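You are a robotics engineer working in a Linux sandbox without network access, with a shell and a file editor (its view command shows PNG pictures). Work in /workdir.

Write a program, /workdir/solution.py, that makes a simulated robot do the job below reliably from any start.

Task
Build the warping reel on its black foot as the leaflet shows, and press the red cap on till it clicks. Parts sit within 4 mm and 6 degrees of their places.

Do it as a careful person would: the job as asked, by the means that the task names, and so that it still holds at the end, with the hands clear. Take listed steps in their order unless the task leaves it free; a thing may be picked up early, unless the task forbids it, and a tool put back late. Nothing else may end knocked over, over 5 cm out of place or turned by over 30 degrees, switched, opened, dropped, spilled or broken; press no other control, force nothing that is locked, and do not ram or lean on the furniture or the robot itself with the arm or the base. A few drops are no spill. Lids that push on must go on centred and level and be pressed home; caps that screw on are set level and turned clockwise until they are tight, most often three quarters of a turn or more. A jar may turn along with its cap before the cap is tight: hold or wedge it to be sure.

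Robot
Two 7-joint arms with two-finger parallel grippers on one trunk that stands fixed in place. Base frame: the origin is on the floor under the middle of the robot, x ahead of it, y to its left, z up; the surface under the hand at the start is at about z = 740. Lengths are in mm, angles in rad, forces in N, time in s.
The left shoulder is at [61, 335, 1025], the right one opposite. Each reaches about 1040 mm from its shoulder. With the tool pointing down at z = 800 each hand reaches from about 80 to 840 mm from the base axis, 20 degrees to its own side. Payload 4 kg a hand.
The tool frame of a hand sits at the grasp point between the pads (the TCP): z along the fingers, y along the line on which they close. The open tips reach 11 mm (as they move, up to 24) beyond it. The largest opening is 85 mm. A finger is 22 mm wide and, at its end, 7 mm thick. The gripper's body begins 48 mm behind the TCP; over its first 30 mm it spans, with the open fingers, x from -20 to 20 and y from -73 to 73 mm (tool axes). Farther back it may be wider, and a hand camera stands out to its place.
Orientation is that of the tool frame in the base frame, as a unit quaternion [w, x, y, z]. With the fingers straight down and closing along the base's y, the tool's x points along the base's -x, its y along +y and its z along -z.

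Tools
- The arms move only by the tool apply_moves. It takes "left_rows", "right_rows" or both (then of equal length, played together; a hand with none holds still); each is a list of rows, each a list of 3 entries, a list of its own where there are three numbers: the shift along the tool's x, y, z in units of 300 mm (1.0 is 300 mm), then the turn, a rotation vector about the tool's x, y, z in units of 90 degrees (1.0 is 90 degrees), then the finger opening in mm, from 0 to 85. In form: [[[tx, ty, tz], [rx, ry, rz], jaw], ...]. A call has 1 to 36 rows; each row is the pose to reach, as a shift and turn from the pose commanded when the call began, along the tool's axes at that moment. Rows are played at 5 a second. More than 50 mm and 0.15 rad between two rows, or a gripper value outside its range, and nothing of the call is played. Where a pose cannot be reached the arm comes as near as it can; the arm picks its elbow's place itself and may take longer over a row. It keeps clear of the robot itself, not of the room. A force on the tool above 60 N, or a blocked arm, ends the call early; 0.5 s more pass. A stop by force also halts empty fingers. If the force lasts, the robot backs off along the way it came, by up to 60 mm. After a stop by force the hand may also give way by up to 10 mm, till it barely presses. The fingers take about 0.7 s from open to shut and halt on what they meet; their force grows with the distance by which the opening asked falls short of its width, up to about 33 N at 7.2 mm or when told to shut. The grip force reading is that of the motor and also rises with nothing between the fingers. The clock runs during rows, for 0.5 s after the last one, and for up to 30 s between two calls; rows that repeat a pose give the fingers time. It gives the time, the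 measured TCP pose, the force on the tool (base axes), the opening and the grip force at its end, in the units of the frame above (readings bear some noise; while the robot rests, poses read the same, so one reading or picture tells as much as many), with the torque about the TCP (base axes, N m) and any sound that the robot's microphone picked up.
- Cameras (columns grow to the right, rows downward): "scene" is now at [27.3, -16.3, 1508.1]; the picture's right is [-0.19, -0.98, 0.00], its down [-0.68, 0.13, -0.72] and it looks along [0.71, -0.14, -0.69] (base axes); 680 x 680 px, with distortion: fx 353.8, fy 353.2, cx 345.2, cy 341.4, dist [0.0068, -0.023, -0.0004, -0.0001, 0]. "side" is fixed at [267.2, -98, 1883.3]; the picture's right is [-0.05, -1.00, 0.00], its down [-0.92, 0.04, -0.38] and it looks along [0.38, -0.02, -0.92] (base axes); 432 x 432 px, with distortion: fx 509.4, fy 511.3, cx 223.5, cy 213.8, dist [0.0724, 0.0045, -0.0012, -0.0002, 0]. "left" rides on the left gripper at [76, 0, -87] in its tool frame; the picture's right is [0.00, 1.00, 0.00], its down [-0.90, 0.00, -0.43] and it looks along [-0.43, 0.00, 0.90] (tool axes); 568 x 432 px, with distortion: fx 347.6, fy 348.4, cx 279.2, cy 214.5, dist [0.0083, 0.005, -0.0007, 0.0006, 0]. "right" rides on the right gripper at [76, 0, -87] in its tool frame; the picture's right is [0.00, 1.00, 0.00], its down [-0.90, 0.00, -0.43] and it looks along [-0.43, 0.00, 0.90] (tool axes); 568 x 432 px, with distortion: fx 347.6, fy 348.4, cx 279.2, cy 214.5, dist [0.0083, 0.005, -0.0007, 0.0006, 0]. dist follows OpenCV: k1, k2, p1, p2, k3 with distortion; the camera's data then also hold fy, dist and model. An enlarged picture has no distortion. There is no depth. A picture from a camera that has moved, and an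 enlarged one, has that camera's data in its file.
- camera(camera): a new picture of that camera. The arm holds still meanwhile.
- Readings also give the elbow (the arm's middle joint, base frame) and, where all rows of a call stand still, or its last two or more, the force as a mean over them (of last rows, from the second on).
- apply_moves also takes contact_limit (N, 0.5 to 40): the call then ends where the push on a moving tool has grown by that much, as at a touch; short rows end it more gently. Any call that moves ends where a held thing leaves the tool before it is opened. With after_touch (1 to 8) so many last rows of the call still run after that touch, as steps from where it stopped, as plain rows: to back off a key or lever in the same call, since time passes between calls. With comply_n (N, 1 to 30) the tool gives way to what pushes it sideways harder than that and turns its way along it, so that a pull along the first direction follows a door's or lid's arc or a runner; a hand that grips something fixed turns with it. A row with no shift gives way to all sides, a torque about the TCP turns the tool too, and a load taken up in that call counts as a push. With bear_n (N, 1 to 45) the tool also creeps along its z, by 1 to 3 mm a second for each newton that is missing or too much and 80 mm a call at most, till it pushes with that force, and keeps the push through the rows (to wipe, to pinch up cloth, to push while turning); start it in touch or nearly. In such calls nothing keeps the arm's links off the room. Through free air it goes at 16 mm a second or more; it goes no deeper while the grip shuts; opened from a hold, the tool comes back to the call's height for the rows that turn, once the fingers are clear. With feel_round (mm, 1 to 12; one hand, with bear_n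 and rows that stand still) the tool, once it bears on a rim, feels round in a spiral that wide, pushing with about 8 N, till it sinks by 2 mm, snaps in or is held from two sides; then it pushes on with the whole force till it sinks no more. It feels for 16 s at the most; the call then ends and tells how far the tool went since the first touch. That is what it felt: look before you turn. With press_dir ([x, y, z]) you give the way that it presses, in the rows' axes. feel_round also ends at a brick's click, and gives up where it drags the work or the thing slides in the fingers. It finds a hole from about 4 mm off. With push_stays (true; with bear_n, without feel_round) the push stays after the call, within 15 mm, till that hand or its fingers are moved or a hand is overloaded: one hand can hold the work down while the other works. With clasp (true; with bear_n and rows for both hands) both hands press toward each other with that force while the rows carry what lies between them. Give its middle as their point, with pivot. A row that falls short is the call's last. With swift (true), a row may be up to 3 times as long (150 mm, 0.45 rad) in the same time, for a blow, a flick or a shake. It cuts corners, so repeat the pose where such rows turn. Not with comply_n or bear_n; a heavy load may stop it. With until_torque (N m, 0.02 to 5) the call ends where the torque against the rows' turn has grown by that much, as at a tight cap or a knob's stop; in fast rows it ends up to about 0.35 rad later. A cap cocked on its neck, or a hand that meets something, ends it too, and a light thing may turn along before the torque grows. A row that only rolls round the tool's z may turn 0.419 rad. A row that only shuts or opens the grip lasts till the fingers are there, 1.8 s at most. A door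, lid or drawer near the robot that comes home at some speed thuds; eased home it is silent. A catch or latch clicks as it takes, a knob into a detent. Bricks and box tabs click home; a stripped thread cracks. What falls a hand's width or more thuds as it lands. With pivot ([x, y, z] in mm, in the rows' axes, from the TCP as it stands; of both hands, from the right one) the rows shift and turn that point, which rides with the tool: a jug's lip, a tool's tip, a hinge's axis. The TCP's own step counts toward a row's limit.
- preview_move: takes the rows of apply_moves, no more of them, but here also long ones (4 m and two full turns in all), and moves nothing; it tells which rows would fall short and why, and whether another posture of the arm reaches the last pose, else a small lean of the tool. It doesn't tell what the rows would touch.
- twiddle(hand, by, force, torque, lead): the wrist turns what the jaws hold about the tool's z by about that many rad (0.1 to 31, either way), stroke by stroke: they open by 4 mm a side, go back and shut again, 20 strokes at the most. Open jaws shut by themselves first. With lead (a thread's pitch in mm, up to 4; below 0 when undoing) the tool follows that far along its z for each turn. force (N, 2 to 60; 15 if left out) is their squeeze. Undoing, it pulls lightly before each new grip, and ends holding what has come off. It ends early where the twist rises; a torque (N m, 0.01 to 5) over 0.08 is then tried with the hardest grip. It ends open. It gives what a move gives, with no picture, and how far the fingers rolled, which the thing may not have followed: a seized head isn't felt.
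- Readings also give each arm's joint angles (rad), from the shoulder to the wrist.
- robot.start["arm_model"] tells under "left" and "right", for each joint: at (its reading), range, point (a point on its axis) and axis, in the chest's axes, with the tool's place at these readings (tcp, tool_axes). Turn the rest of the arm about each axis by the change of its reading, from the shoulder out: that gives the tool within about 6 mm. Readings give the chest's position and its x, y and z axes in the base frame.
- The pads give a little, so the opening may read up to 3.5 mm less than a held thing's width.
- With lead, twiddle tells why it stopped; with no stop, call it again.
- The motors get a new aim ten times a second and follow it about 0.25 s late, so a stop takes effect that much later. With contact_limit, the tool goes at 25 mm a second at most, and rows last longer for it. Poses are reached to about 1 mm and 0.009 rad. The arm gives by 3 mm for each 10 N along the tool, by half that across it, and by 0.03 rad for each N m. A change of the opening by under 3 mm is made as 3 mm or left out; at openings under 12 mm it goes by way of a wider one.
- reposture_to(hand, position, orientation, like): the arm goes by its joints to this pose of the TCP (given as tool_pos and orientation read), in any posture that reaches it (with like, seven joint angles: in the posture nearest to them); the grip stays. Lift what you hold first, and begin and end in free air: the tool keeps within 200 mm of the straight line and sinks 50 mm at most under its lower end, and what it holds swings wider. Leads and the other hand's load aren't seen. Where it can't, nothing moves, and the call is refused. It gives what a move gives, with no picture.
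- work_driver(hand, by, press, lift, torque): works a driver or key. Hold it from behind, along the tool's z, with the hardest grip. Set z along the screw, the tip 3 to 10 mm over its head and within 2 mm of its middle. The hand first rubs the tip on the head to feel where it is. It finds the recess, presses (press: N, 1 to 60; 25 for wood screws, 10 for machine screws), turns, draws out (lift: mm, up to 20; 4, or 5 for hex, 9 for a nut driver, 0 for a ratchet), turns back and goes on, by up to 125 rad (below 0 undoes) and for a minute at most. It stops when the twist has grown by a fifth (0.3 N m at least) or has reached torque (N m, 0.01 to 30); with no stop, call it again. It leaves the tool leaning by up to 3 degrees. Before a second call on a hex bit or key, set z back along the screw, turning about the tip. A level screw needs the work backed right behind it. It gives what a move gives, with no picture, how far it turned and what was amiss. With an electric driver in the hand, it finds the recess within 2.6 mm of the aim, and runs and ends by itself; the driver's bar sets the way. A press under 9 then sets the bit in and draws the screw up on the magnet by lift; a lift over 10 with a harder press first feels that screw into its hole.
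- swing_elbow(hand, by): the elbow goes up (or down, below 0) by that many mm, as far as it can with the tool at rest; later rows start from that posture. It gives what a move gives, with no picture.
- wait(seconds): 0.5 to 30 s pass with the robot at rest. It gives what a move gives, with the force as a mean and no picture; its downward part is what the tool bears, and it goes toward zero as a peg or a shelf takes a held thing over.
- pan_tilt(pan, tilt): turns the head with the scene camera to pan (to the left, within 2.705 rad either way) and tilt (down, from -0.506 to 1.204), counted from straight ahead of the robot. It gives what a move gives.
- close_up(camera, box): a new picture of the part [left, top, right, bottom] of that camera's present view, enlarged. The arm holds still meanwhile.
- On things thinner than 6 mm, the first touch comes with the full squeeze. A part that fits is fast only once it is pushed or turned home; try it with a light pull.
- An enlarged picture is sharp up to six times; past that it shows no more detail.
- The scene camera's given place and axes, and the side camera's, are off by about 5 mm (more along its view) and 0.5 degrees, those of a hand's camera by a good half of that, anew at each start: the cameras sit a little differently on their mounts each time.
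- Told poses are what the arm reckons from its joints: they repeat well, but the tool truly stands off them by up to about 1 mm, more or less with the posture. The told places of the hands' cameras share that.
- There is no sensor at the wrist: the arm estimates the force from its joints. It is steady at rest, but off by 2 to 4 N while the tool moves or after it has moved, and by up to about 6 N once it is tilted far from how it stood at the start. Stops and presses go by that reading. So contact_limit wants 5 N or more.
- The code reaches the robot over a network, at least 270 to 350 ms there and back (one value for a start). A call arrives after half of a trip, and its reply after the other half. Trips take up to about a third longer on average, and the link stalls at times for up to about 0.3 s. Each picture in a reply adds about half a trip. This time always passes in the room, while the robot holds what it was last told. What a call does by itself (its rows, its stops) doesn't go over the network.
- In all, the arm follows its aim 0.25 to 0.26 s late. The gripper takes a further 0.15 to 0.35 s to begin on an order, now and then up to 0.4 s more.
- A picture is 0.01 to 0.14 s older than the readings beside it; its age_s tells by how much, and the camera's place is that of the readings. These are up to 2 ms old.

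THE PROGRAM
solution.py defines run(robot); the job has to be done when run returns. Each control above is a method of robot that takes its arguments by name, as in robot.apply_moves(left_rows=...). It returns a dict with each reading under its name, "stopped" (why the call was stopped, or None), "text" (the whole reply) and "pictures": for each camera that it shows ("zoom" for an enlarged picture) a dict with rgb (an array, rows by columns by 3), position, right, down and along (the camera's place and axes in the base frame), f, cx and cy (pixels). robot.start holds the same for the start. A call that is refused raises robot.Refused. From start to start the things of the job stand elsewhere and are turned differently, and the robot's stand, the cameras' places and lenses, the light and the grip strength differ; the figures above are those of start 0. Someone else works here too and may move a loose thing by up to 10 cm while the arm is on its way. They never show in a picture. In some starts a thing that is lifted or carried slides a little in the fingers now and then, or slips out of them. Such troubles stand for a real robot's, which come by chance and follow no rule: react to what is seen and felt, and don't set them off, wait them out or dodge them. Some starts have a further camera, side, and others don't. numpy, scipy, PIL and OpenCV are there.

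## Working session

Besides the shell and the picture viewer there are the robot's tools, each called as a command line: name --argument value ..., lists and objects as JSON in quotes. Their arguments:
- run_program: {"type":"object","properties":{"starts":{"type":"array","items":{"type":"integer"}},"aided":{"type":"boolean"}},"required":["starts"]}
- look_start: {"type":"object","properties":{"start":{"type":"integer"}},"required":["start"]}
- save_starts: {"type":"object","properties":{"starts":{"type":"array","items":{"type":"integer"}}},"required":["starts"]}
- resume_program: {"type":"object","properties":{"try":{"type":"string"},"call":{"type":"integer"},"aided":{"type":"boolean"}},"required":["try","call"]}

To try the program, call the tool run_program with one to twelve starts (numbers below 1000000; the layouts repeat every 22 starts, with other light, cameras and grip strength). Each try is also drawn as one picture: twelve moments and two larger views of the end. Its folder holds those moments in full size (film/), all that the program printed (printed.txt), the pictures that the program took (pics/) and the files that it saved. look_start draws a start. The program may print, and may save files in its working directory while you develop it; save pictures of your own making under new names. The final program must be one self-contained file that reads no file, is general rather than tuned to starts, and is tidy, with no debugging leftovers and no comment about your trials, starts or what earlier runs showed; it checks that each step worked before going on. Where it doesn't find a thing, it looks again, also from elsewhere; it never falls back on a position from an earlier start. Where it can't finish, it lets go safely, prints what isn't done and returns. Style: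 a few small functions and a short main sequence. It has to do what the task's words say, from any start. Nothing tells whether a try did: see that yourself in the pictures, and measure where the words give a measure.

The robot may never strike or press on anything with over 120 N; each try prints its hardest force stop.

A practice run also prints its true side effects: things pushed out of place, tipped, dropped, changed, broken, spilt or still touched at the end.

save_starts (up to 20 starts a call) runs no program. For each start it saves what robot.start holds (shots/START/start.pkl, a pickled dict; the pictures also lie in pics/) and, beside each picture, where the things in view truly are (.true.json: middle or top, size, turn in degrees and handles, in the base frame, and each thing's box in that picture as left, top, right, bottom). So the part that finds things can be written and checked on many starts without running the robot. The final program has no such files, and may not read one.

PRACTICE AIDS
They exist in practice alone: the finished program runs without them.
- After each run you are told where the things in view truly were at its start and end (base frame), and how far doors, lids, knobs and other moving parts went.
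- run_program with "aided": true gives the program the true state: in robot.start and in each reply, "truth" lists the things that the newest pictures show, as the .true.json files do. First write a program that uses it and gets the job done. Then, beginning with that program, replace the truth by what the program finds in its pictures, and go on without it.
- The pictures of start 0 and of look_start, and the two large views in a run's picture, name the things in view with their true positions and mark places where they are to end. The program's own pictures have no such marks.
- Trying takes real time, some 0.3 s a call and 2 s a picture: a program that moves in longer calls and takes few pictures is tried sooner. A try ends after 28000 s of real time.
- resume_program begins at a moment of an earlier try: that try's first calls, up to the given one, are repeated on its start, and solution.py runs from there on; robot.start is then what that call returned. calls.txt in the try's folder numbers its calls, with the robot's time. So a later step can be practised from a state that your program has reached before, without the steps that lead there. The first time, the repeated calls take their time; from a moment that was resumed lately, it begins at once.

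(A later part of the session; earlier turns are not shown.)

```bash
cd /workdir; cat dev/p2_vision.py dev/p3_find.py
```

```text
# ---------------------------------------------------------------- pictures

HUES = {"green": (-0.17, 0.19), "grey": (0.03, 0.03), "tan": (0.19, 0.33), "orange": (0.45, 0.58),
        "red": (0.80, 0.12)}


class View:
    """A picture without distortion, with its camera's pose and the hand that shows in it."""

    def __init__(self, picture, correction=np.eye(4), hand=()):
        self.f, self.centre, self.hand = picture["f"], np.array([picture["cx"], picture["cy"]]) - 0.5, list(hand)
        self.rgb = np.ascontiguousarray(picture["rgb"]).astype(np.float32)
        if "dist" in picture:
            lens = np.array([[self.f, 0, self.centre[0]], [0, picture["fy"], self.centre[1]], [0, 0, 1]])
            ideal = lens.copy()
            ideal[1, 1] = self.f
            maps = cv2.initUndistortRectifyMap(lens, np.array(picture["dist"]), None, ideal,
                                               self.rgb.shape[1::-1], cv2.CV_32FC1)
            self.rgb = cv2.remap(self.rgb, *maps, cv2.INTER_LINEAR, borderMode=cv2.BORDER_REPLICATE)
        axes = Rotation.from_matrix(np.c_[picture["right"], picture["down"], picture["along"]]).as_matrix()
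        self.pose = frame(picture["position"], axes) @ correction
        self.eye, self.slopes = self.pose[:3, 3], {}
        self.table = np.ones(self.rgb.shape[:2], np.float32)

    def keep_to(self, corners):
        """Marks the pixels that show the table, given its corners."""
        grid = np.dstack(np.meshgrid(*(np.arange(size) for size in self.table.shape[::-1])))
        places, planes = self.on_level(grid[::4, ::4], TABLE_Z)[..., :2], ConvexHull(corners[:, :2]).equations
        inside = (places @ planes[:, :2].T + planes[:, 2]).max(2) < 0
        self.table = cv2.resize(inside.astype(np.float32), self.table.shape[::-1], interpolation=cv2.INTER_NEAREST)
        return self

    def pixels(self, points):
        local = (points - self.eye) @ self.pose[:3, :3]
        return self.f * local[..., :2] / np.maximum(local[..., 2:], 1e-3) + self.centre

    def rays(self, pixels):
        flat = (np.asarray(pixels, float) - self.centre) / self.f
        return unit(np.concatenate([flat, np.ones_like(flat[..., :1])], -1) @ self.pose[:3, :3].T)

    def on_level(self, pixels, z):
        rays = self.rays(pixels)
        return self.eye + rays * (z - self.eye[2]) / np.minimum(rays[..., 2:], -1e-3)

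    def shows(self, points, things=()):
        """Which points are in the picture, and hidden neither by these things nor by the hand."""
        pixels = self.pixels(points)
        shown = ((pixels > 4) & (pixels < np.array(self.rgb.shape[1::-1]) - 5)).all(1)
        for thing, swell in [(thing, -0.15) for thing in things] + [(thing, 0.8) for thing in self.hand]:
            shown[shown] = ~thing.hides(points[shown], self.eye, swell)
        return shown

    @staticmethod
    def sample(image, pixels):
        grid = pixels.astype(np.float32).reshape(len(pixels), -1, 2)
        return cv2.remap(image, grid, None, cv2.INTER_LINEAR).reshape(pixels.shape[:-1] + image.shape[2:])

    def contrast(self, pixels, normals, blur):
        """How sharply the colour changes along each normal, for the brightness there."""
        if blur not in self.slopes:
            soft = cv2.GaussianBlur(self.rgb, (0, 0), blur)
            dx, dy = (cv2.Sobel(soft, -1, *order, scale=blur / 8) for order in ((1, 0), (0, 1)))
            light = cv2.GaussianBlur(soft.mean(2), (0, 0), 3 * blur)[..., None] + 40
            self.slopes[blur] = np.dstack([(dx * dx).sum(2), (dx * dy).sum(2), (dy * dy).sum(2)]) / light ** 2
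        xx, xy, yy = np.moveaxis(self.sample(self.slopes[blur], pixels), -1, 0)
        x, y = normals[..., 0], normals[..., 1]
        across = np.sqrt(np.maximum(xx * x * x + 2 * xy * x * y + yy * y * y, 0))
        along = np.sqrt(np.maximum(xx * y * y - 2 * xy * x * y + yy * x * x, 0))
        return np.maximum(across - along, 0)

    @cached_property
    def colours(self):
        """A mask for each colour of the kit, with the table's green as the measure of the light."""
        logs = np.log(cv2.GaussianBlur(self.rgb, (0, 0), 1.0) + 4)
        hue, light = -np.diff(logs, axis=2), logs.mean(2)
        nearest = np.argmin([norm(hue - value, axis=2) for value in HUES.values()], axis=0)
        table = (nearest == 0) & (light > 3.8)
        table_light = np.log(110)
        if table.mean() > 0.03:
            hue, table_light = hue - 0.6 * (np.median(hue[table], 0) - HUES["green"]), np.median(light[table])
            nearest = np.argmin([norm(hue - value, axis=2) for value in HUES.values()], axis=0)
        masks = {name: nearest == k for k, name in enumerate(HUES)}
        wood, burnt_out = masks["tan"] | masks["orange"], logs[..., 0] > np.log(252)
        reddish = (hue[..., 0] > 0.285) | (burnt_out & (hue[..., 1] > 0.285))
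        masks["tan"], masks["orange"], masks["wood"] = wood & ~reddish, wood & reddish, wood | burnt_out
        masks["white"] = (norm(hue - (0.03, 0.04), axis=2) < 0.16) & (light > min(table_light + 0.35, 5.3))
        masks["grey"] &= ~masks["white"]
        return {name: mask.astype(np.float32) for name, mask in masks.items()}


# ---------------------------------------------------------------- fitting shapes to pictures

def visible_edges(things, view, others):
    """The points and directions of the things' edges that this view should show."""
    edges = []
    for thing in things:
        own = thing.shape.edges(carry(inv(thing.pose), view.eye))
        edges.append(np.hstack([carry(thing.pose, own[:, :3]), own[:, 3:] @ thing.pose[:3, :3].T]))
    edges = np.vstack(edges)
    edges = edges[view.shows(edges[:, :3], [*things, *others])]
    return edges[:, :3], edges[:, 3:]


def project_edges(view, points, directions):
    pixels = view.pixels(points)
    along = unit(view.pixels(points + 0.2 * directions) - pixels)
    return pixels, along[..., ::-1] * (1, -1)


def edge_scores(things, views, others, moves, blur=1.0):
    """For each move of the things, the share of their edges that the views bear out."""
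    moves, total, count = np.array(moves), 0.0, 0
    for view in views:
        points, directions = visible_edges(things, view, others)
        if len(points):
            thin = slice(None, None, 1 + len(points) * len(moves) // 300000)
            axes = moves[:, :3, :3].transpose(0, 2, 1)
            pixels, normals = project_edges(view, points[thin] @ axes + moves[:, None, :3, 3], directions[thin] @ axes)
            contrast = view.contrast(pixels, normals, blur)
            total += (contrast / (contrast + 0.02)).mean(1) * len(points)
            count += len(points)
    return np.zeros(len(moves)) + total / max(count, 40)


def edge_score(things, views, others=()):
    return edge_scores(things, views, others, [np.eye(4)])[0]


def likeness(things, views, others=()):
    """Like the edge score, with as much weight on the details that tell how a part lies as on all of it."""
    details = [Thing(DETAILS[thing.shape], thing.pose) for thing in things if thing.shape in DETAILS]
    score = edge_score(things, views, others)
    return (score + edge_score(details, views, [*things, *others])) / 2 if details else score


def move_all(things, move):
    for thing in things:
        thing.pose = move @ thing.pose


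def blur_for(step, point, views):
    """The blur, in pixels, with which a search in steps of this length misses no edge near a point."""
    scale = max(view.f / norm(point - view.eye) for view in views)
    return float(2 ** np.round(np.log2(max(step * scale * 0.6, 1))))


def search(things, views, others, reach, spin=0):
    """Shifts the things on the level by up to `reach`, and turns them, to where their edges show best."""
    step = max(reach / 10, min(1.5 * norm(things[0].at - view.eye) / view.f for view in views))
    offsets = np.arange(-round(reach / step), round(reach / step) + 1) * step
    turns = {angle: turn(z=angle, about=things[0].at) for angle in np.arange(-spin, spin + 0.1, 1 if reach else 0.5)}
    steps = np.array(list(product(offsets, offsets, turns)))
    moves = [shift(x, y) @ turns[angle] for x, y, angle in steps]
    scores = edge_scores(things, views, others, moves, blur_for(step, things[0].at, views))
    move_all(things, moves[np.argmax(scores - 0.0004 * norm(steps, axis=1))])


def sway(stave, views, others):
    """Leans a standing stave about its lower peg to where its edges show best."""
    leans = sorted(product(np.arange(-14, 14.1, 0.7), repeat=2), key=norm)[:1200]
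    moves = [turn(*lean, about=stave.at - 63 * UP) for lean in leans]
    scores = edge_scores([stave], views, others, moves, blur_for(1.7, stave.at, views))
    move_all([stave], moves[np.argmax(scores)])


def slide(thing, views, others, reach):
    """Shifts a long thing along its length to where its edges show best."""
    along = thing.pose[:3, np.argmax(thing.shape.corners.max(0))]
    moves = [frame(along * way) for way in sorted(range(-reach, reach + 1), key=abs)]
    move_all([thing], moves[np.argmax(edge_scores([thing], views, others, moves))])


def edge_offsets(view, pixels, normals, window):
    """The way along each normal to the nearest clear edge, and how clear it is."""
    steps = np.arange(-2 * window - 1, 2 * window + 1.1, 0.5)
    contrast = view.contrast(pixels[:, None] + steps[:, None] * normals[:, None], normals[:, None], 1.0)
    before, middle, after = contrast[:, :-4], contrast[:, 2:-2], contrast[:, 4:]
    peak = (middle >= contrast[:, 1:-3]) & (middle > contrast[:, 3:-1])
    clear = peak * middle ** 2 / (middle ** 2 + 0.02 ** 2)
    rows, best = np.arange(len(pixels)), np.argmax(clear * np.exp(-0.5 * (steps[2:-2] / window) ** 2), axis=1)
    before, middle, after = before[rows, best], middle[rows, best], after[rows, best]
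    fine = np.clip(0.5 * (after - before) / np.maximum(2 * middle - before - after, 1e-6), -0.5, 0.5)
    return steps[2:-2][best] + fine, clear[rows, best]


def uncontested(pixels, normals, offsets):
    """Which edge points have found an edge that no other edge of the shape lies clearly nearer to."""
    found = pixels + offsets[:, None] * normals
    near = KDTree(pixels).query(found, 6)[1]
    rivals = np.abs(((found[:, None] - pixels[near]) * normals[near]).sum(2))
    alike = np.abs((normals[near] * normals[:, None]).sum(2)) > 0.9
    return ~(alike & (rivals < np.abs(offsets)[:, None] - 1)).any(1)


def fit(things, views, others, slack, axes=np.eye(3)):
    """Moves the things as one till their edges lie on those in the views; gives the share borne out.

    `slack` tells how far their pose may be off: along the three axes, and about them.
    """
    both, moved = np.kron(np.eye(2), axes), np.zeros(6)
    stiffness = both @ np.diag(np.maximum(slack, 1e-3) ** -2) @ both.T
    for window in (5, 4, 3, 2, 1.5, 1.5):
        pivot, rows, offsets, weights = things[0].at.copy(), [], [], []
        for view in views:
            points, directions = visible_edges(things, view, others)
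            if len(points) < 6:
                continue
            pixels, normals = project_edges(view, points, directions)
            offset, clear = edge_offsets(view, pixels, normals, window)
            slope = np.stack([((view.pixels(points + 0.1 * axis) - pixels) * normals).sum(1) * 10
                              for axis in np.eye(3)], axis=1)
            rows.append(np.hstack([slope, np.radians(np.cross(points - pivot, slope))]))
            offsets.append(offset)
            weights.append(clear * uncontested(pixels, normals, offset) * min(1.0, 100 / len(points)))
        if not rows:
            return 0.0
        rows, offsets, weights, step = np.vstack(rows), np.hstack(offsets), np.hstack(weights), np.zeros(6)
        for spread in (window, window * 0.7, window * 0.5, window * 0.5):
            weighted = rows.T * weights / (1 + ((offsets - rows @ step) / spread) ** 2) ** 2
            step = np.linalg.solve(weighted @ rows + stiffness, weighted @ offsets - stiffness @ moved)
        move_all(things, shift(*step[:3]) @ turn(*step[3:], about=pivot))
        moved += step
    return edge_score(things, views, others)


def refit(thing, views, others, reach, slack, least):
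    """Looks for a thing close to its pose, and moves it there if the views bear it out well enough."""
    seen = Thing(thing.shape, thing.pose)
    search([seen], views, others, reach)
    fit([seen], views, others, slack)
    found = likeness([seen], views, others) > least
    if found:
        thing.pose = seen.pose
    return found


def lenient_likeness(things, views, others):
    """The likeness in greatly enlarged views, each of which may be off by a millimetre in its own way."""
    scores = []
    for view in views:
        copies = [Thing(thing.shape, thing.pose) for thing in things]
        search(copies, [view], others, 1)
        scores.append(likeness(copies, [view], others))
    return np.mean(scores)


def best_of(guesses, views, others, slack, reach, judge=likeness, axes=np.eye(3)):
    """Fits each guess, and gives the one that the views bear out best, with its score."""
    for guess in guesses:
        search([guess], views, others, reach)
        fit([guess], views, others, slack, axes)
    scores = [judge([guess], views, others) for guess in guesses]
    return guesses[np.argmax(scores)], max(scores)


def colour_share(thing, views, others):
    """The share of the thing's place in the views that has its colour."""
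    core = np.vstack([line(piece.mean(0), corner, 3)[:-1, :3] for piece in thing.shape.pieces for corner in piece])
    core, found, colour = carry(thing.pose, core), [], "wood" if thing.shape in (ARM, STAVE) else thing.shape.colour
    for view in views:
        shown = core[view.shows(core, others)]
        if len(shown):
            found += list(view.sample(view.colours[colour], view.pixels(shown)))
    return np.mean(found) if len(found) > 10 else 0.0


# ---------------------------------------------------------------- finding things in pictures

LEAST_SCORE = {RING: 0.52, ARM: 0.63, STAVE: 0.52, CAP: 0.52}


def flat_map(view, mask, z, centre, half, cell):
    """A mask laid out on a level plane round a centre (rows along x), and the place of each cell."""
    xs, ys = (np.arange(-h, h + 1, cell) + c for h, c in zip(half, centre))
    places = np.dstack([*np.meshgrid(xs, ys, indexing="ij"), np.full((len(xs), len(ys)), z)])
    return view.sample(mask, view.pixels(places)), places


def blobs(mask):
    """The mask's patches as arrays of (column, row), the largest first."""
    _, labels, stats, _ = cv2.connectedComponentsWithStats((mask > 0.5).astype(np.uint8))
    order = 1 + np.argsort(-stats[1:, cv2.CC_STAT_AREA])
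    return [np.argwhere(labels == k)[:, ::-1] for k in order[:25] if stats[k, cv2.CC_STAT_AREA] > 12]


def unexplained(view, colour, known):
    """The table's pixels of a colour, but for those of known things of that colour and of the leaflet."""
    mask = view.colours[colour] * view.table
< truncated lines 289-298 >
...robot's range."""
    places = view.on_level(np.argwhere(mask > 0.5)[:, ::-1], z)
    return places[(np.abs(places[:, :2] - (650, 0)) < (420, 800)).all(1)]


def table_outline(view):
    """The corners of the green table top."""
    green, places = flat_map(view, view.colours["green"], TABLE_Z, (650, 0), (450, 900), 4)
    patches = blobs(cv2.erode(green, np.ones((3, 3), np.uint8)))
    cells = np.vstack([patch for patch in patches if len(patch) > len(patches[0]) / 20])
    corners = cv2.convexHull(places[cells[:, 1], cells[:, 0], :2].astype(np.float32))[:, 0]
    return np.c_[corners, np.full(len(corners), TABLE_Z)]


def dark_discs(view, centre, half):
    """Places round a centre where the foot may stand: round, largely dark patches with green round them."""
    dark, places = flat_map(view, view.colours["grey"], TABLE_Z + 13, centre, np.add(half, 100), 3)
    green = flat_map(view, view.colours["green"], TABLE_Z + 13, centre, np.add(half, 100), 3)[0]
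    radius = np.hypot(*np.mgrid[-34:35, -34:35]) * 3.0
    inside, around = (ring / ring.sum() for ring in (radius < 76, (radius > 82) & (radius < 96)))
    match = (cv2.filter2D(1 - green, -1, inside) ** 3 * cv2.filter2D(green, -1, around)
             * np.sqrt(np.abs(cv2.filter2D(dark, -1, inside))) * (np.abs(places[..., :2] - centre) < half).all(2))
    return [pose[:3, 3] - 13 * UP for pose in peaks(places.reshape(-1, 3), np.zeros(1), [match.ravel()], 50, 30, 0.2)]


def foot_places(view, foot):
    """Where the foot stood, and then the places nearby that it may have been moved to."""
    return [foot.at.copy(), *dark_discs(view, foot.at[:2], (130, 130))[:4]]


def find_foot(view):
    guesses = [Thing(FOOT, frame(place)) for place in dark_discs(view, (650, 0), (330, 550))]
    foot, score = best_of(guesses, [view], [], (5, 5, 0, 0, 0, 0), 12) if guesses else (None, 0)
    return foot if score > 0.42 else None


def find_leaflet(view, foot):
    """The leaflet, from the long pale strip that its lower edge makes on the table behind the foot."""
    pale = np.maximum(view.colours["white"], unexplained(view, "grey", [foot])) * view.table
    strips = best_bars([view], [cv2.morphologyEx(pale, cv2.MORPH_CLOSE, np.ones((5, 5)))], [], TABLE_Z, 420, 30, 0.35)
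    guesses = [Thing(LEAFLET, frame(strip[:3, 3]) @ turn(z=wrapped(bearing(strip[:3, 1]), 180)) @ shift(-15))
               for strip in strips]
    guesses = [guess for guess in guesses if carry(inv(guess.pose), foot.at)[0] < -60][:4]
    return best_of(guesses, [view], [foot], (5, 5, 0, 0, 0, 3), 20)[0] if guesses else None


def best_bars(views, masks, known, z, length, width, least):
    """Where bars of this size lie on a level, as far as the views' masks tell: their poses, the clearest first."""
    cell = max(2.0, length / 130, width / 40)
    covered = np.vstack([places_of(view, mask, z) for view, mask in zip(views, masks)])
    if len(covered) < 70:
        return []
    centre, half = (covered.min(0) + covered.max(0))[:2] / 2, np.ptp(covered, axis=0)[:2] / 2 + 60
    votes, voters = 0.004, 0.01
    for view, mask in zip(views, masks):
        flat, places = flat_map(view, mask, z, centre, half, cell)
        seen = view.shows(places.reshape(-1, 3), known).reshape(flat.shape)
        votes, voters = votes + flat * seen, voters + seen
    level = (votes / voters).astype(np.float32)
    count = int((np.hypot(length, width) / 2 + 16) / cell)
    x, y = np.mgrid[-count:count + 1, -count:count + 1] * cell
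    yaws, matches = np.arange(-90, 90, 2.5), []
    for yaw in np.radians(yaws):
        along, across = np.abs(x * np.cos(yaw) + y * np.sin(yaw)), np.abs(y * np.cos(yaw) - x * np.sin(yaw))
        bar = (along < length / 2) & (across < width / 2)
        rim = (along < length / 2 + 14) & (across < width / 2 + 12) & ~bar
        kernel = (bar / bar.sum() - 0.5 * rim / rim.sum()).astype(np.float32)
        matches.append(cv2.filter2D(level, -1, kernel, borderType=cv2.BORDER_CONSTANT))
    return peaks(places.reshape(-1, 3), yaws, np.reshape(matches, (len(yaws), -1)), length, width, least)


def peaks(places, yaws, matches, length, width, least):
    """The poses of the best matches, given for each yaw and place, that don't overlap one another."""
    yaw_at, match, poses = yaws[np.argmax(matches, 0)], np.max(matches, 0), []
    while match.max() > least and len(poses) < 8:
        poses.append(frame(places[match.argmax()]) @ turn(z=yaw_at[match.argmax()]))
        match[(np.abs(carry(inv(poses[-1]), places))[:, :2] < (length * 0.6, width)).all(1)] = 0
    return poses


def fit_lying(shape, bar, attitudes, views, others):
    """An arm or stave along a bar that was seen on a level; either end may rest on something higher."""
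    half, eye = shape.corners.max(), np.mean([view.eye for view in views], axis=0)
    slack = (4, 4, 4, 2, 2, 3) if len(views) > 1 else (4, 4, 0, 0, 0, 3)
    best, most = None, 0.0
    for rises in [(0, 0), (15, 0), (0, 15), (15, 15), (32, 0), (0, 32), (55, 0), (0, 55), (40, 40)]:
        ends = carry(bar, [(-half, 0, 0), (half, 0, 0)])
        ends += (eye - ends) * np.array(rises)[:, None] / (eye[2] - ends[:, 2:])
        along = unit(ends[1] - ends[0])
        level = frame(ends.mean(0)) @ turn(z=bearing(along)) @ turn(y=-np.degrees(np.arcsin(along[2])))
        guesses = [Thing(shape, level @ attitude) for attitude in attitudes]
        for guess in guesses:
            search([guess], views, others, 8, 3)
            slide(guess, views, others, 100)
        thing, score = best_of(guesses, views, others, slack, 2)
        best, most = (thing, score) if score > most else (best, most)
        if most > 0.7 or len(views) == 1:
            break
    least = LEAST_SCORE[shape] - 0.1 * (len(views) == 1)
    return best if most > least and colour_share(best, views, others) > 0.5 else None


def spot_arms(views, known, earlier):
    """The arms, looked for along orange bars and where they were seen earlier."""
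    masks = [unexplained(view, "orange", known) for view in views]
    bars = [bar @ shift(z=-6) for bar in best_bars(views, masks, known, TABLE_Z + 21, 260, 28, 0.45)]
    bars += [shift(*arm.at[:2], TABLE_Z + 15) @ turn(z=bearing(arm.pose[:3, 0])) for arm in earlier
             if all(Thing(ARM, bar).gap([arm.at]) > 4 for bar in bars)]
    attitudes, arms = [shift(z=2 * (roll % 180 > 0)) @ turn(x=roll) for roll in (0, 180, 90, 270)], []
    for k, bar in enumerate(bars):
        others = known + arms + [Thing(ARM, later @ shift(z=-2)) for later in bars[k + 1:]]
        arm = fit_lying(ARM, bar, attitudes, views, others)
        arms += [arm] if arm and all(other.gap([arm.at]) > 4 for other in arms) else []
    return arms


def spot_lying_staves(views, known, earlier):
    """Staves are as pale as the boards that they may lie on, so they are looked for by their outlines."""
    view, staves = views[0], []
    wood = unexplained(view, "tan", [thing for thing in known if thing.shape is not RACK])
    places = places_of(view, cv2.morphologyEx(wood, cv2.MORPH_OPEN, np.ones((3, 3))), TABLE_Z + 12)
    places = np.unique(np.round(places / 4), axis=0) * 4
    if len(places) < 20:
        return []
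    middle, yaws = view.on_level(np.array(wood.shape[::-1]) / 2, TABLE_Z + 12), np.arange(0, 180, 5)
    moves, blur = [frame(place - middle) for place in places], blur_for(3, middle, [view])
    matches = [edge_scores([Thing(STAVE, frame(middle) @ turn(z=yaw) @ turn(y=90))], [view], [], moves, blur)
               for yaw in yaws]
    bars = [shift(*stave.at[:2], TABLE_Z + 12) @ turn(z=bearing(stave.pose[:3, 2])) for stave in earlier
            if abs(stave.pose[2, 2]) < 0.7]
    for bar in bars + peaks(places, yaws, matches, 120, 14, 0.3):
        staves.append(fit_lying(STAVE, bar, [turn(y=90)], views, known))
    staves = [stave for stave in staves if stave and stave.clearance(known) > -4]
    staves.sort(key=lambda stave: -likeness([stave], views, known))
    return [stave for k, stave in enumerate(staves) if all(other.gap([stave.at]) > 4 for other in staves[:k])]


def round_places(views, shape, known, area):
    """The places of patches of the shape's colour that are about as large as it is, in all the views."""
    def rays(view):
        for patch in blobs(unexplained(view, shape.colour, known)):
            distance = norm(view.on_level(patch.mean(0), TABLE_Z + 11) - view.eye)
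            if 0.2 < len(patch) * (distance / view.f) ** 2 / area < 2.2:
                yield view.rays(patch.mean(0))

    places = []
    for bundle in product(*(list(islice(rays(view), 4)) for view in views)):
        across = [np.eye(3) - np.outer(ray, ray) for ray in bundle]
        level = 1e-4 * np.outer(UP, UP)
        place = np.linalg.solve(sum(across) + level, sum(plane @ view.eye for plane, view in zip(across, views))
                                + level @ UP * (TABLE_Z + 11))
        if -15 < place[2] - TABLE_Z < 220 and norm(across[0] @ (place - views[0].eye)) < 8:
            places.append(place)
    return places


def spot_ring(views, known, earlier):
    """The ring; in bright light its patch may merge with a board in one of the views."""
    slack = (4, 4, 5, 10, 10, 0) if len(views) > 1 else (4, 4, 0, 0, 0, 0)
    places = round_places(views, RING, known, 2300) + [ring.at for ring in earlier]
    places += [place for view in views if len(views) > 1 for place in round_places([view], RING, known, 2300)]
    if not places:
        return []
    ring, score = best_of([Thing(RING, frame(place)) for place in places], views, known, slack, 14)
    if len(views) > 1:
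        leans = [(0, 0)] + list(product((10, 25), range(0, 360, 90)))
        ring, score = best_of(leaning(RING, ring.at, leans), views, known, slack, 2)
    return [ring] if score > 0.45 and colour_share(ring, views, known) > 0.45 else []


def spot_cap(views, known, earlier):
    """The cap; it may lie any way up, so the likeliest headings are tried for each of many tilts."""
    def nudge(cap):
        scores = edge_scores([cap], views, known, moves, blur_for(1.2, cap.at, views))
        move_all([cap], moves[np.argmax(scores)])
        return scores.max()

    places = round_places(views, CAP, known, 420)
    if len(views) == 1 or not places + earlier:
        return [Thing(CAP, frame(place)) for place in places[:1]]
    place, slack, guesses = places[0] if places else earlier[0].at, (2, 2, 2, 20, 20, 20), []
    moves = [frame(step) for step in product(range(-4, 5, 2), repeat=3)]
    for tilt, step in ((0, 360), (18, 45), (35, 30), (55, 30), (88, 10), (145, 30), (162, 45), (180, 360)):
        leans = product([tilt], range(0, 360, step))
        guesses += sorted(leaning(CAP, place, leans), key=nudge)[-1 - 60 // step:]
    cap = best_of(guesses, views, known, slack, 1, lenient_likeness)[0]
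    cap, score = best_of([cap, turned_over(cap)], views, known, slack, 1, lenient_likeness)
    return [cap] if score > LEAST_SCORE[CAP] and colour_share(cap, views, known) > 0.4 else []


def turned_over(cap):
    """The cap the other way up, with its straight wall in the same place, so that it looks much the same."""
    return Thing(CAP, cap.pose @ shift(z=-4.4) @ turn(x=180))


def leaning(shape, place, leans):
    return [Thing(shape, frame(place) @ turn(z=heading) @ turn(y=tilt)) for tilt, heading in leans]


def spot_on_seat(shape, seat, views, known):
    """The part that sits on this seat. An arm may instead rest higher on the axle, or have sunk to the lower cross."""
    def doubles(arm):
        return any(other.shape is ARM and abs(arm.at[2] - other.at[2]) < 12
                   and abs(arm.pose[:3, 0] @ other.pose[:3, 0]) > 0.5 for other in known)

    levels = {seat[2, 3], seat[2, 3] + 17, TABLE_Z + LOWER_CROSS + 18} if shape is ARM else [seat[2, 3]]
    guesses = [Thing(shape, shift(z=level - seat[2, 3]) @ seat) for level in levels]
    if shape is STAVE:
        guesses.append(Thing(shape, seat))
        sway(guesses[-1], views, known)
    for guess in guesses if shape is ARM else ():
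        search([guess], views, known, 0, 90)
    part, score = best_of(guesses, views, known, (2, 2, 4, 2, 2, 3 * (shape is ARM)), 4,
                          lambda parts, *seen: 0 if shape is ARM and doubles(parts[0]) else likeness(parts, *seen))
    return [part] if score > LEAST_SCORE[shape] and colour_share(part, views, known) > 0.4 else []


def is_covered(stave, things):
    return any(thing.shape is ARM and thing.gap([stave.at + 69 * UP]) < 0 for thing in things)


def hole_light(stave, view):
    """How light the hole in the arm over a stave is, next to the arm: dark if it is empty, pale if the peg is in."""
    top, places = flat_map(view, view.rgb[..., 2], stave.at[2] + 77, stave.at[:2], (12, 12), 1)
    widened = cv2.dilate(top, cv2.getStructuringElement(cv2.MORPH_ELLIPSE, (9, 9)))
    radius = norm(places[..., :2] - stave.at[:2], axis=2)
    return widened[radius < 8.5].min() / max(np.median(top[radius < 11]), 1)


def is_upright(stave, views, others, least):
    """Whether a stave's peg shows in the arm over it, or else its outline does, and hardly any better if leaning."""
    if is_covered(stave, others):
        return min(hole_light(stave, view) for view in views) > 0.55
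    upright, askew = (Thing(STAVE, frame(stave.at)) for _ in range(2))
    search([upright], views, others, 2)
    sway(askew, views, others)
    rival = fit([askew], views, others, (1, 1, 0.5, 2, 2, 0)) * (angle_between(askew.pose[:3, 2], UP) > 3)
    return fit([upright], views, others, (1, 1, 0.5, 0.5, 0.5, 0)) > max(least, rival - 0.08)


def rack_score(racks, views, others):
    """Like the edge score, with something added for staves that stand in the rack's holes."""
    staves = [Thing(STAVE, racks[0].pose @ shift(*hole)) for hole in RACK_HOLES]
    return edge_score(racks, views, others) + edge_scores(staves, views, [*racks, *others], [np.eye(4)], 2.0)[0] / 3


def find_rack(view, known):
    """The stave rack: a pale wooden plate with a block on it."""
    wood = cv2.morphologyEx(unexplained(view, "tan", known), cv2.MORPH_OPEN, np.ones((3, 3)))
    plates = best_bars([view], [wood], known, TABLE_Z + 6, 210, 160, 0.45)[:3]
    guesses = [Thing(RACK, plate @ shift(z=-6) @ turn(z=yaw)) for plate in plates for yaw in (0, 90, 180, 270)]
    if not guesses:
        return None
    for guess in guesses:
        search([guess], [view], known, 20, 12)
    rack, score = best_of(guesses, [view], known, (4, 4, 0, 0, 0, 3), 4, rack_score)
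    return rack if score > 0.55 else None


def staves_in(rack, views, known):
    """The staves that stand in the rack."""
    staves = [Thing(STAVE, rack.pose @ shift(*hole)) for hole in RACK_HOLES]
    for stave in sorted(staves, key=lambda stave: norm(stave.at - views[0].eye)):
        others = known + [other for other in staves if other is not stave]
        if not refit(stave, views, others, 0, (1, 1, 1, 1, 1, 0), 0.45) or colour_share(stave, views, others) < 0.6:
            staves.remove(stave)
    return staves
```

```bash
cd /workdir; ls runs | tail -12; d=$(ls -d runs/031*234*); grep "^\[" $d/printed.txt | grep -n "TAKE\|took\|travel\|TROUBLE\|MISSED\|seat \[" | cut -c1-220 | head -50
```

```text
028_start27
028_start41
028_start54
028_start58
031_start227
031_start231
031_start234
031_start244
031_start247
031_start252
031_start253
031_start26
19:[80s #20]    travel right [0.07, 0.53] now 0.66 [-0.866, 1.203, -1.155, 1.703, 0.082, 0.394, 1.346]
42:[117s #32] TAKE bearing ring [711.6, -450.0, 749.0] yaw 0.9 lean [0.9, -8.7] at [706.8, -458.7, 765.1] head 51 tilt 61
44:[137s #41] took right 52.6 at [706.4, -458.8, 810.7] head 50 tilt 62 [-1.054, 1.44, -1.04, 1.22, -0.059, 0.784, 1.592]
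48:[145s #44] seat [ 692.6 -116.7  770. ] at [630.6, -138.4, 975.8] head 20 tilt 55 [-0.335, 0.592, -0.894, 2.1, -0.738, -0.517, 0.983]
63:[206s #62] TAKE cross arm [713.5, 106.1, 754.9] yaw 0.6 lean [-0.3, 1.0] at [660.5, 105.9, 772.9] head 1 tilt 35
65:[228s #71] took left 26.1 at [659.8, 106.0, 817.9] head 1 tilt 35 [0.737, 0.796, 0.394, 1.761, 0.176, 0.079, -0.717]
69:[236s #74] seat [ 690.3 -117.6  783. ] at [713.3, -60.3, 983.9] head -80 tilt 35 [0.066, 1.143, -1.141, 0.679, 0.562, 1.199, 0.78]
73:[264s #88] TAKE cross arm [712.9, 162.3, 754.9] yaw 0.6 lean [0.3, -0.7] DOWN at [659.8, 161.9, 772.8] head 1 tilt 35
76:[288s #100] TROUBLE the cross arm slipped out of the fingers
77:[288s #100] took left 0.0 at [659.0, 161.7, 818.2] head 0 tilt 35 [0.609, 0.756, 0.353, 1.845, 1.105, -0.009, -1.538]
108:[329s #111] TAKE cross arm [712.7, 162.4, 754.7] yaw 0.9 lean [0.4, 0.5] DOWN at [659.6, 161.5, 772.5] head 1 tilt 35
110:[348s #119] took left 26.1 at [658.9, 162.5, 817.9] head 1 tilt 35 [0.733, 0.791, 0.532, 1.847, 1.585, -0.103, -2.082]
111:[358s #121]    MISSED left [  29.  -154.3   14.6] [-2.2  0.   4.1] [1.276, 1.367, 2.012, 1.37, 1.655, -1.426, -3.063] at [644.7, -155.0, 983.1] head 10 tilt 35 31
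112:[364s #123]    MISSED left [  28.9 -153.9   14.3] [-2.2  0.2  4.1] [1.267, 1.389, 2.047, 1.368, 1.625, -1.457, -3.063] at [644.7, -155.0, 983.1] head 10 tilt 35 15
113:[364s #123] TROUBLE the left hand was held up on its way
114:[364s #123]    CPU travel 7.5
115:[364s #123]    travel left [-0.78, -0.81, -0.81, -0.78, -0.79, -0.8, -0.84, -0.81, -0.83, -0.84, -0.81, -0.82, -0.83, -0.85, -0.54, -0.54, -0.54, -0.54, -0.54, -0.54, -0.55, -0.54, -0.54, -0.54, -0.54, -0.54, -0.54, 
116:[370s #125]    MISSED left [ 28.3 -85.   14.7] [-2.2  0.2  4.1] [1.269, 1.389, 2.047, 1.367, 1.625, -1.456, -3.067] at [633.4, -88.0, 983.1] head 10 tilt 35 7
117:[376s #127]    MISSED left [ 27.3 -84.   14.4] [-2.2  0.2  4.1] [1.264, 1.403, 2.07, 1.367, 1.606, -1.478, -3.068] at [633.4, -88.0, 983.1] head 10 tilt 35 7
118:[376s #127] TROUBLE the left hand was held up on its way
119:[376s #127]    CPU travel 6.2
120:[376s #127]    travel left [-0.55, -0.54, -0.54, -0.54, -0.54, -0.55, -0.54, -0.55, -0.55, -0.55, -0.55, -0.54, -0.54, -0.55, -0.54, -0.54, -0.56, -0.55, -0.55, -0.54, -0.54, -0.54, -0.54, -0.55, -0.54, -0.55, -0.55,
121:[382s #129]    MISSED left [ 299.7 -194.6  -30.2] [ 2.9  0.  -3.2] [1.272, 1.408, 2.084, 1.374, 1.599, -1.491, -3.063] at [417.0, -199.9, 792.1] head 0 tilt 35 32
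122:[389s #131]    MISSED left [ 294.8 -190.7  -32.3] [ 2.9  0.  -3.2] [1.286, 1.41, 2.084, 1.381, 1.604, -1.489, -3.07] at [417.0, -199.9, 792.1] head 0 tilt 35 31
123:[389s #131] TROUBLE the left hand was held up on its way
124:[389s #131]    CPU travel 7.2
125:[389s #131]    travel left [-0.56, -0.56, -0.56, -0.56, -0.56, -0.65, -0.57, -0.56, -0.56, -0.57, -0.56, -0.56, -0.63, -0.57, -0.57, -0.56, -0.57, -0.56, -0.66, -0.58, -0.58, -0.56, -0.58, -0.56, -0.56, -0.64] now -0
126:[395s #133]    MISSED left [ 43.5 -81.9  25.7] [-2.7  0.   4.9] [1.285, 1.419, 2.098, 1.384, 1.588, -1.503, -3.063] at [602.3, -98.8, 983.1] head 10 tilt 35 7
127:[400s #135]    MISSED left [ 42.2 -80.9  25.5] [-2.7  0.   4.9] [1.288, 1.421, 2.098, 1.384, 1.59, -1.503, -3.065] at [602.3, -98.8, 983.1] head 10 tilt 35 7
128:[400s #135] TROUBLE the left hand was held up on its way
129:[400s #135]    CPU travel 6.9
130:[400s #135]    travel left [-0.55, -0.55, -0.55, -0.55, -0.55, -0.55, -0.55, -0.55, -0.55, -0.55, -0.55, -0.55, -0.55, -0.56, -0.55, -0.55, -0.55, -0.55, -0.55, -0.55, -0.55, -0.55, -0.55, -0.55, -0.55, -0.55, -0.55,
```

```bash
cd /workdir; d=$(ls -d runs/031*244*); grep "^\[" $d/printed.txt | tail -60 | cut -c1-200
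```

```text
[824s #339] TAKE cap [574.7, -228.1, 754.3] yaw 0.0 lean [0.3, 0.5] at [569.2, -237.6, 772.1] head 59 tilt 41
[850s #342]    CPU travel 3.9
[850s #342]    travel right [-0.79, -0.11, -0.11, -0.35, -0.59, -0.32, -0.11, -0.11, -0.04, -0.05, -0.09, -0.14, -0.06, -0.05, 0.04, -0.0, -0.01, 0.01, 0.53] now 0.87 [-0.592, 0.85, -0.574, 1.96, -0.9
[850s #343]    fit take cap [574.2, -228.0, 754.8] yaw 0.0 lean [0.1, 0.4] True 0.69
[865s #352] took right 22.0 at [569.1, -237.6, 817.7] head 59 tilt 42 [-0.586, 0.836, -0.56, 1.962, -0.988, 0.34, 2.204]
[873s #353]    CPU travel 1.9
[873s #353]    travel right [0.2, 0.23, 0.73] now 1.61 [0.475, 0.311, 0.278, 2.009, -0.75, 0.136, 0.723]
[873s #355] held cap [617.6, -182.5, 964.3] yaw -45.0 lean [0.4, 1.7] moved [-0.9  0.4 -0.2] [-1.5  0.2  0. ] 0.58
[873s #355]    fit follow_foot foot [647.9, -176.5, 740.0] yaw 0.0 lean [0.0, 0.0] True 0.78
[873s #355]    fit measure_seat x [648.3, -176.6, 740.0] yaw -0.0 lean [-0.0, 0.0] True 0.81
[873s #355] seat [ 648.3 -176.6  941. ] at [608.1, -185.7, 982.6] head 15 tilt 42 [0.475, 0.311, 0.278, 2.009, -0.75, 0.136, 0.723]
[880s #358] over: off [ 0.2 -0.  18.2]
[880s #359]    stopped: stopped in row 6 (right hand): the force on the tool changed by as much as was asked; the commanded pose now l
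[882s #359]    held at [ 648.7 -176.5  956.5] [-0.7, 0.8, -1.9]
[899s #360]    PRESS {'bear_n': 9, 'feel_round': 2} [ 638.9 -180.2  974.5] [ 638.7 -181.3  972.1] [1.8, -0.5, 6.4] [-0.2, -1.0, -1.9]
[899s #361]    stopped: stopped in row 5 (right hand): the force on the tool changed by as much as was asked; the commanded pose now l
[901s #361]    held at [ 647.7 -177.5  954.2] [0.4, 0.5, 0.8]
[918s #362]    PRESS {'bear_n': 9, 'feel_round': 3} [ 637.7 -181.2  972.1] [ 635.1 -182.3  970.7] [1.2, -0.3, 4.8] [-2.6, -1.5, -1.5]
[918s #363]    stopped: stopped in row 5 (right hand): the force on the tool changed by as much as was asked; the commanded pose now l
[920s #363]    held at [ 644.1 -178.6  953. ] [-0.7, 0.5, -1.5]
[920s #363] lowered: False off [-1.   0.1 12. ] [-0.7, 0.5, -1.5]
[922s #364] TROUBLE the cap doesn't go home
[925s #368] held cap [617.3, -183.2, 967.6] yaw -45.6 lean [1.7, -0.4] moved [-0.   0.   3.3] [0.7 0.7 0.1] 0.56
[925s #368]    fit follow_foot foot [647.3, -176.7, 740.0] yaw 0.0 lean [-0.0, -0.0] True 0.72
[925s #368]    fit measure_seat x [648.4, -176.5, 740.0] yaw -0.0 lean [-0.0, 0.0] True 0.8
[925s #368] seat [ 648.4 -176.5  941. ] at [607.9, -186.7, 982.6] head 14 tilt 42 [0.417, 0.309, 0.22, 2.005, -0.721, 0.138, 0.677]
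[936s #375] over: off [-0.2 -0.7 17.4]
[936s #376]    stopped: stopped in row 6 (right hand): the force on the tool changed by as much as was asked; the commanded pose now l
[939s #376]    held at [ 649.3 -177.1  957.3] [0.6, 0.5, -1.0]
[956s #377]    PRESS {'bear_n': 9, 'feel_round': 2} [ 639.4 -180.7  972. ] [ 635.2 -176.7  971. ] [-1.7, -2.7, 5.5] [-4.0, 3.8, -0.5]
[956s #378]    stopped: stopped in row 5 (right hand): the force on the tool changed by as much as was asked; the commanded pose now l
[958s #378]    held at [ 645.3 -173.   956.7] [0.0, -0.8, -0.4]
[958s #379]    stopped: stopped in row 6 (right hand): it sank and bears again, or is held from two sides; the commanded pose is now t
[969s #379]    PRESS {'bear_n': 9, 'feel_round': 3} [ 635.3 -176.2  971.4] [ 630.1 -167.2  960.6] [-2.1, 2.3, -2.3] [-5.6, 8.6, -10.5]
[969s #380]    stopped: stopped in row 4 (right hand): the force on the tool changed by as much as was asked; the commanded pose now l
[971s #380]    held at [ 640.7 -164.3  946.3] [-1.8, 2.2, -1.7]
[971s #380] lowered: True off [0.5 0.2 5.3] [-1.8, 2.2, -1.7]
[973s #381]    PRESS {'bear_n': 14} [ 630.4 -167.   960.9] [ 630.5 -166.9  960.6] [-8.7, 0.6, 14.1] [-5.6, 8.6, -10.5]
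[975s #382]    PRESS {'bear_n': 22} [ 630.5 -166.9  960.6] [ 630.4 -166.9  960.4] [-12.0, 0.6, 21.9] [-5.6, 8.6, -10.5]
[977s #383]    PRESS {'bear_n': 30} [ 630.4 -166.9  960.4] [ 630.2 -166.9  960.1] [-14.2, -0.3, 29.9] [-5.6, 8.6, -10.5]
[979s #384]    PRESS {'bear_n': 2} [ 630.2 -166.9  960.1] [ 630.8 -167.1  961.1] [-3.5, 0.2, 1.7] [-5.6, 8.6, -10.5]
[982s #386] TROUBLE the cap doesn't go home
[982s #386] TROUBLE there is no place to put the cap down
[984s #389] held cap [619.2, -183.9, 962.6] yaw -44.8 lean [0.1, 0.2] moved [-0.2 -0.3 -0. ] [-0.  -0.   0.1] 0.56
[984s #389]    fit follow_foot foot [648.2, -176.6, 740.0] yaw 0.0 lean [0.0, -0.0] True 0.76
[984s #389]    fit measure_seat x [648.4, -176.5, 740.1] yaw -0.0 lean [0.0, 0.0] True 0.8
[984s #389] seat [ 648.4 -176.5  941. ] at [609.6, -187.1, 977.4] head 14 tilt 43 [0.295, 0.319, 0.065, 2.03, -0.693, 0.056, 0.684]
[992s #393] over: off [ 0.1 -0.2 17.9]
[992s #394]    stopped: stopped in row 6 (right hand): the force on the tool changed by as much as was asked; the commanded pose now l
[994s #394]    held at [ 648.9 -177.1  957. ] [0.9, 0.7, -1.6]
[1012s #395]    PRESS {'bear_n': 9, 'feel_round': 2} [ 639.2 -180.4  971.7] [ 638.7 -177.3  971.5] [-1.8, 2.0, 4.7] [-0.2, 2.9, 0.1]
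[1012s #396]    stopped: stopped in row 4 (right hand): the force on the tool changed by as much as was asked; the commanded pose now l
[1013s #396]    held at [ 648.6 -175.3  957.3] [-0.1, 0.5, -0.9]
[1013s #397]    stopped: stopped in row 6 (right hand): it sank and bears again, or is held from two sides; the commanded pose is now t
[1023s #397]    PRESS {'bear_n': 9, 'feel_round': 3} [ 638.9 -178.6  972. ] [ 633.8 -164.3  965. ] [-2.2, -1.0, -2.2] [-5.6, 14.0, -6.7]
[1023s #398]    stopped: stopped in row 4 (right hand): the force on the tool changed by as much as was asked; the commanded pose now l
[1024s #398]    held at [ 644.4 -161.4  951.2] [-0.3, -1.4, -2.7]
[1024s #398] lowered: False off [ 0.8 -0.1 10.2] [-0.3, -1.4, -2.7]
[1026s #399] TROUBLE the cap doesn't go home
[1026s #399] END wall 2278 cpu 114
```

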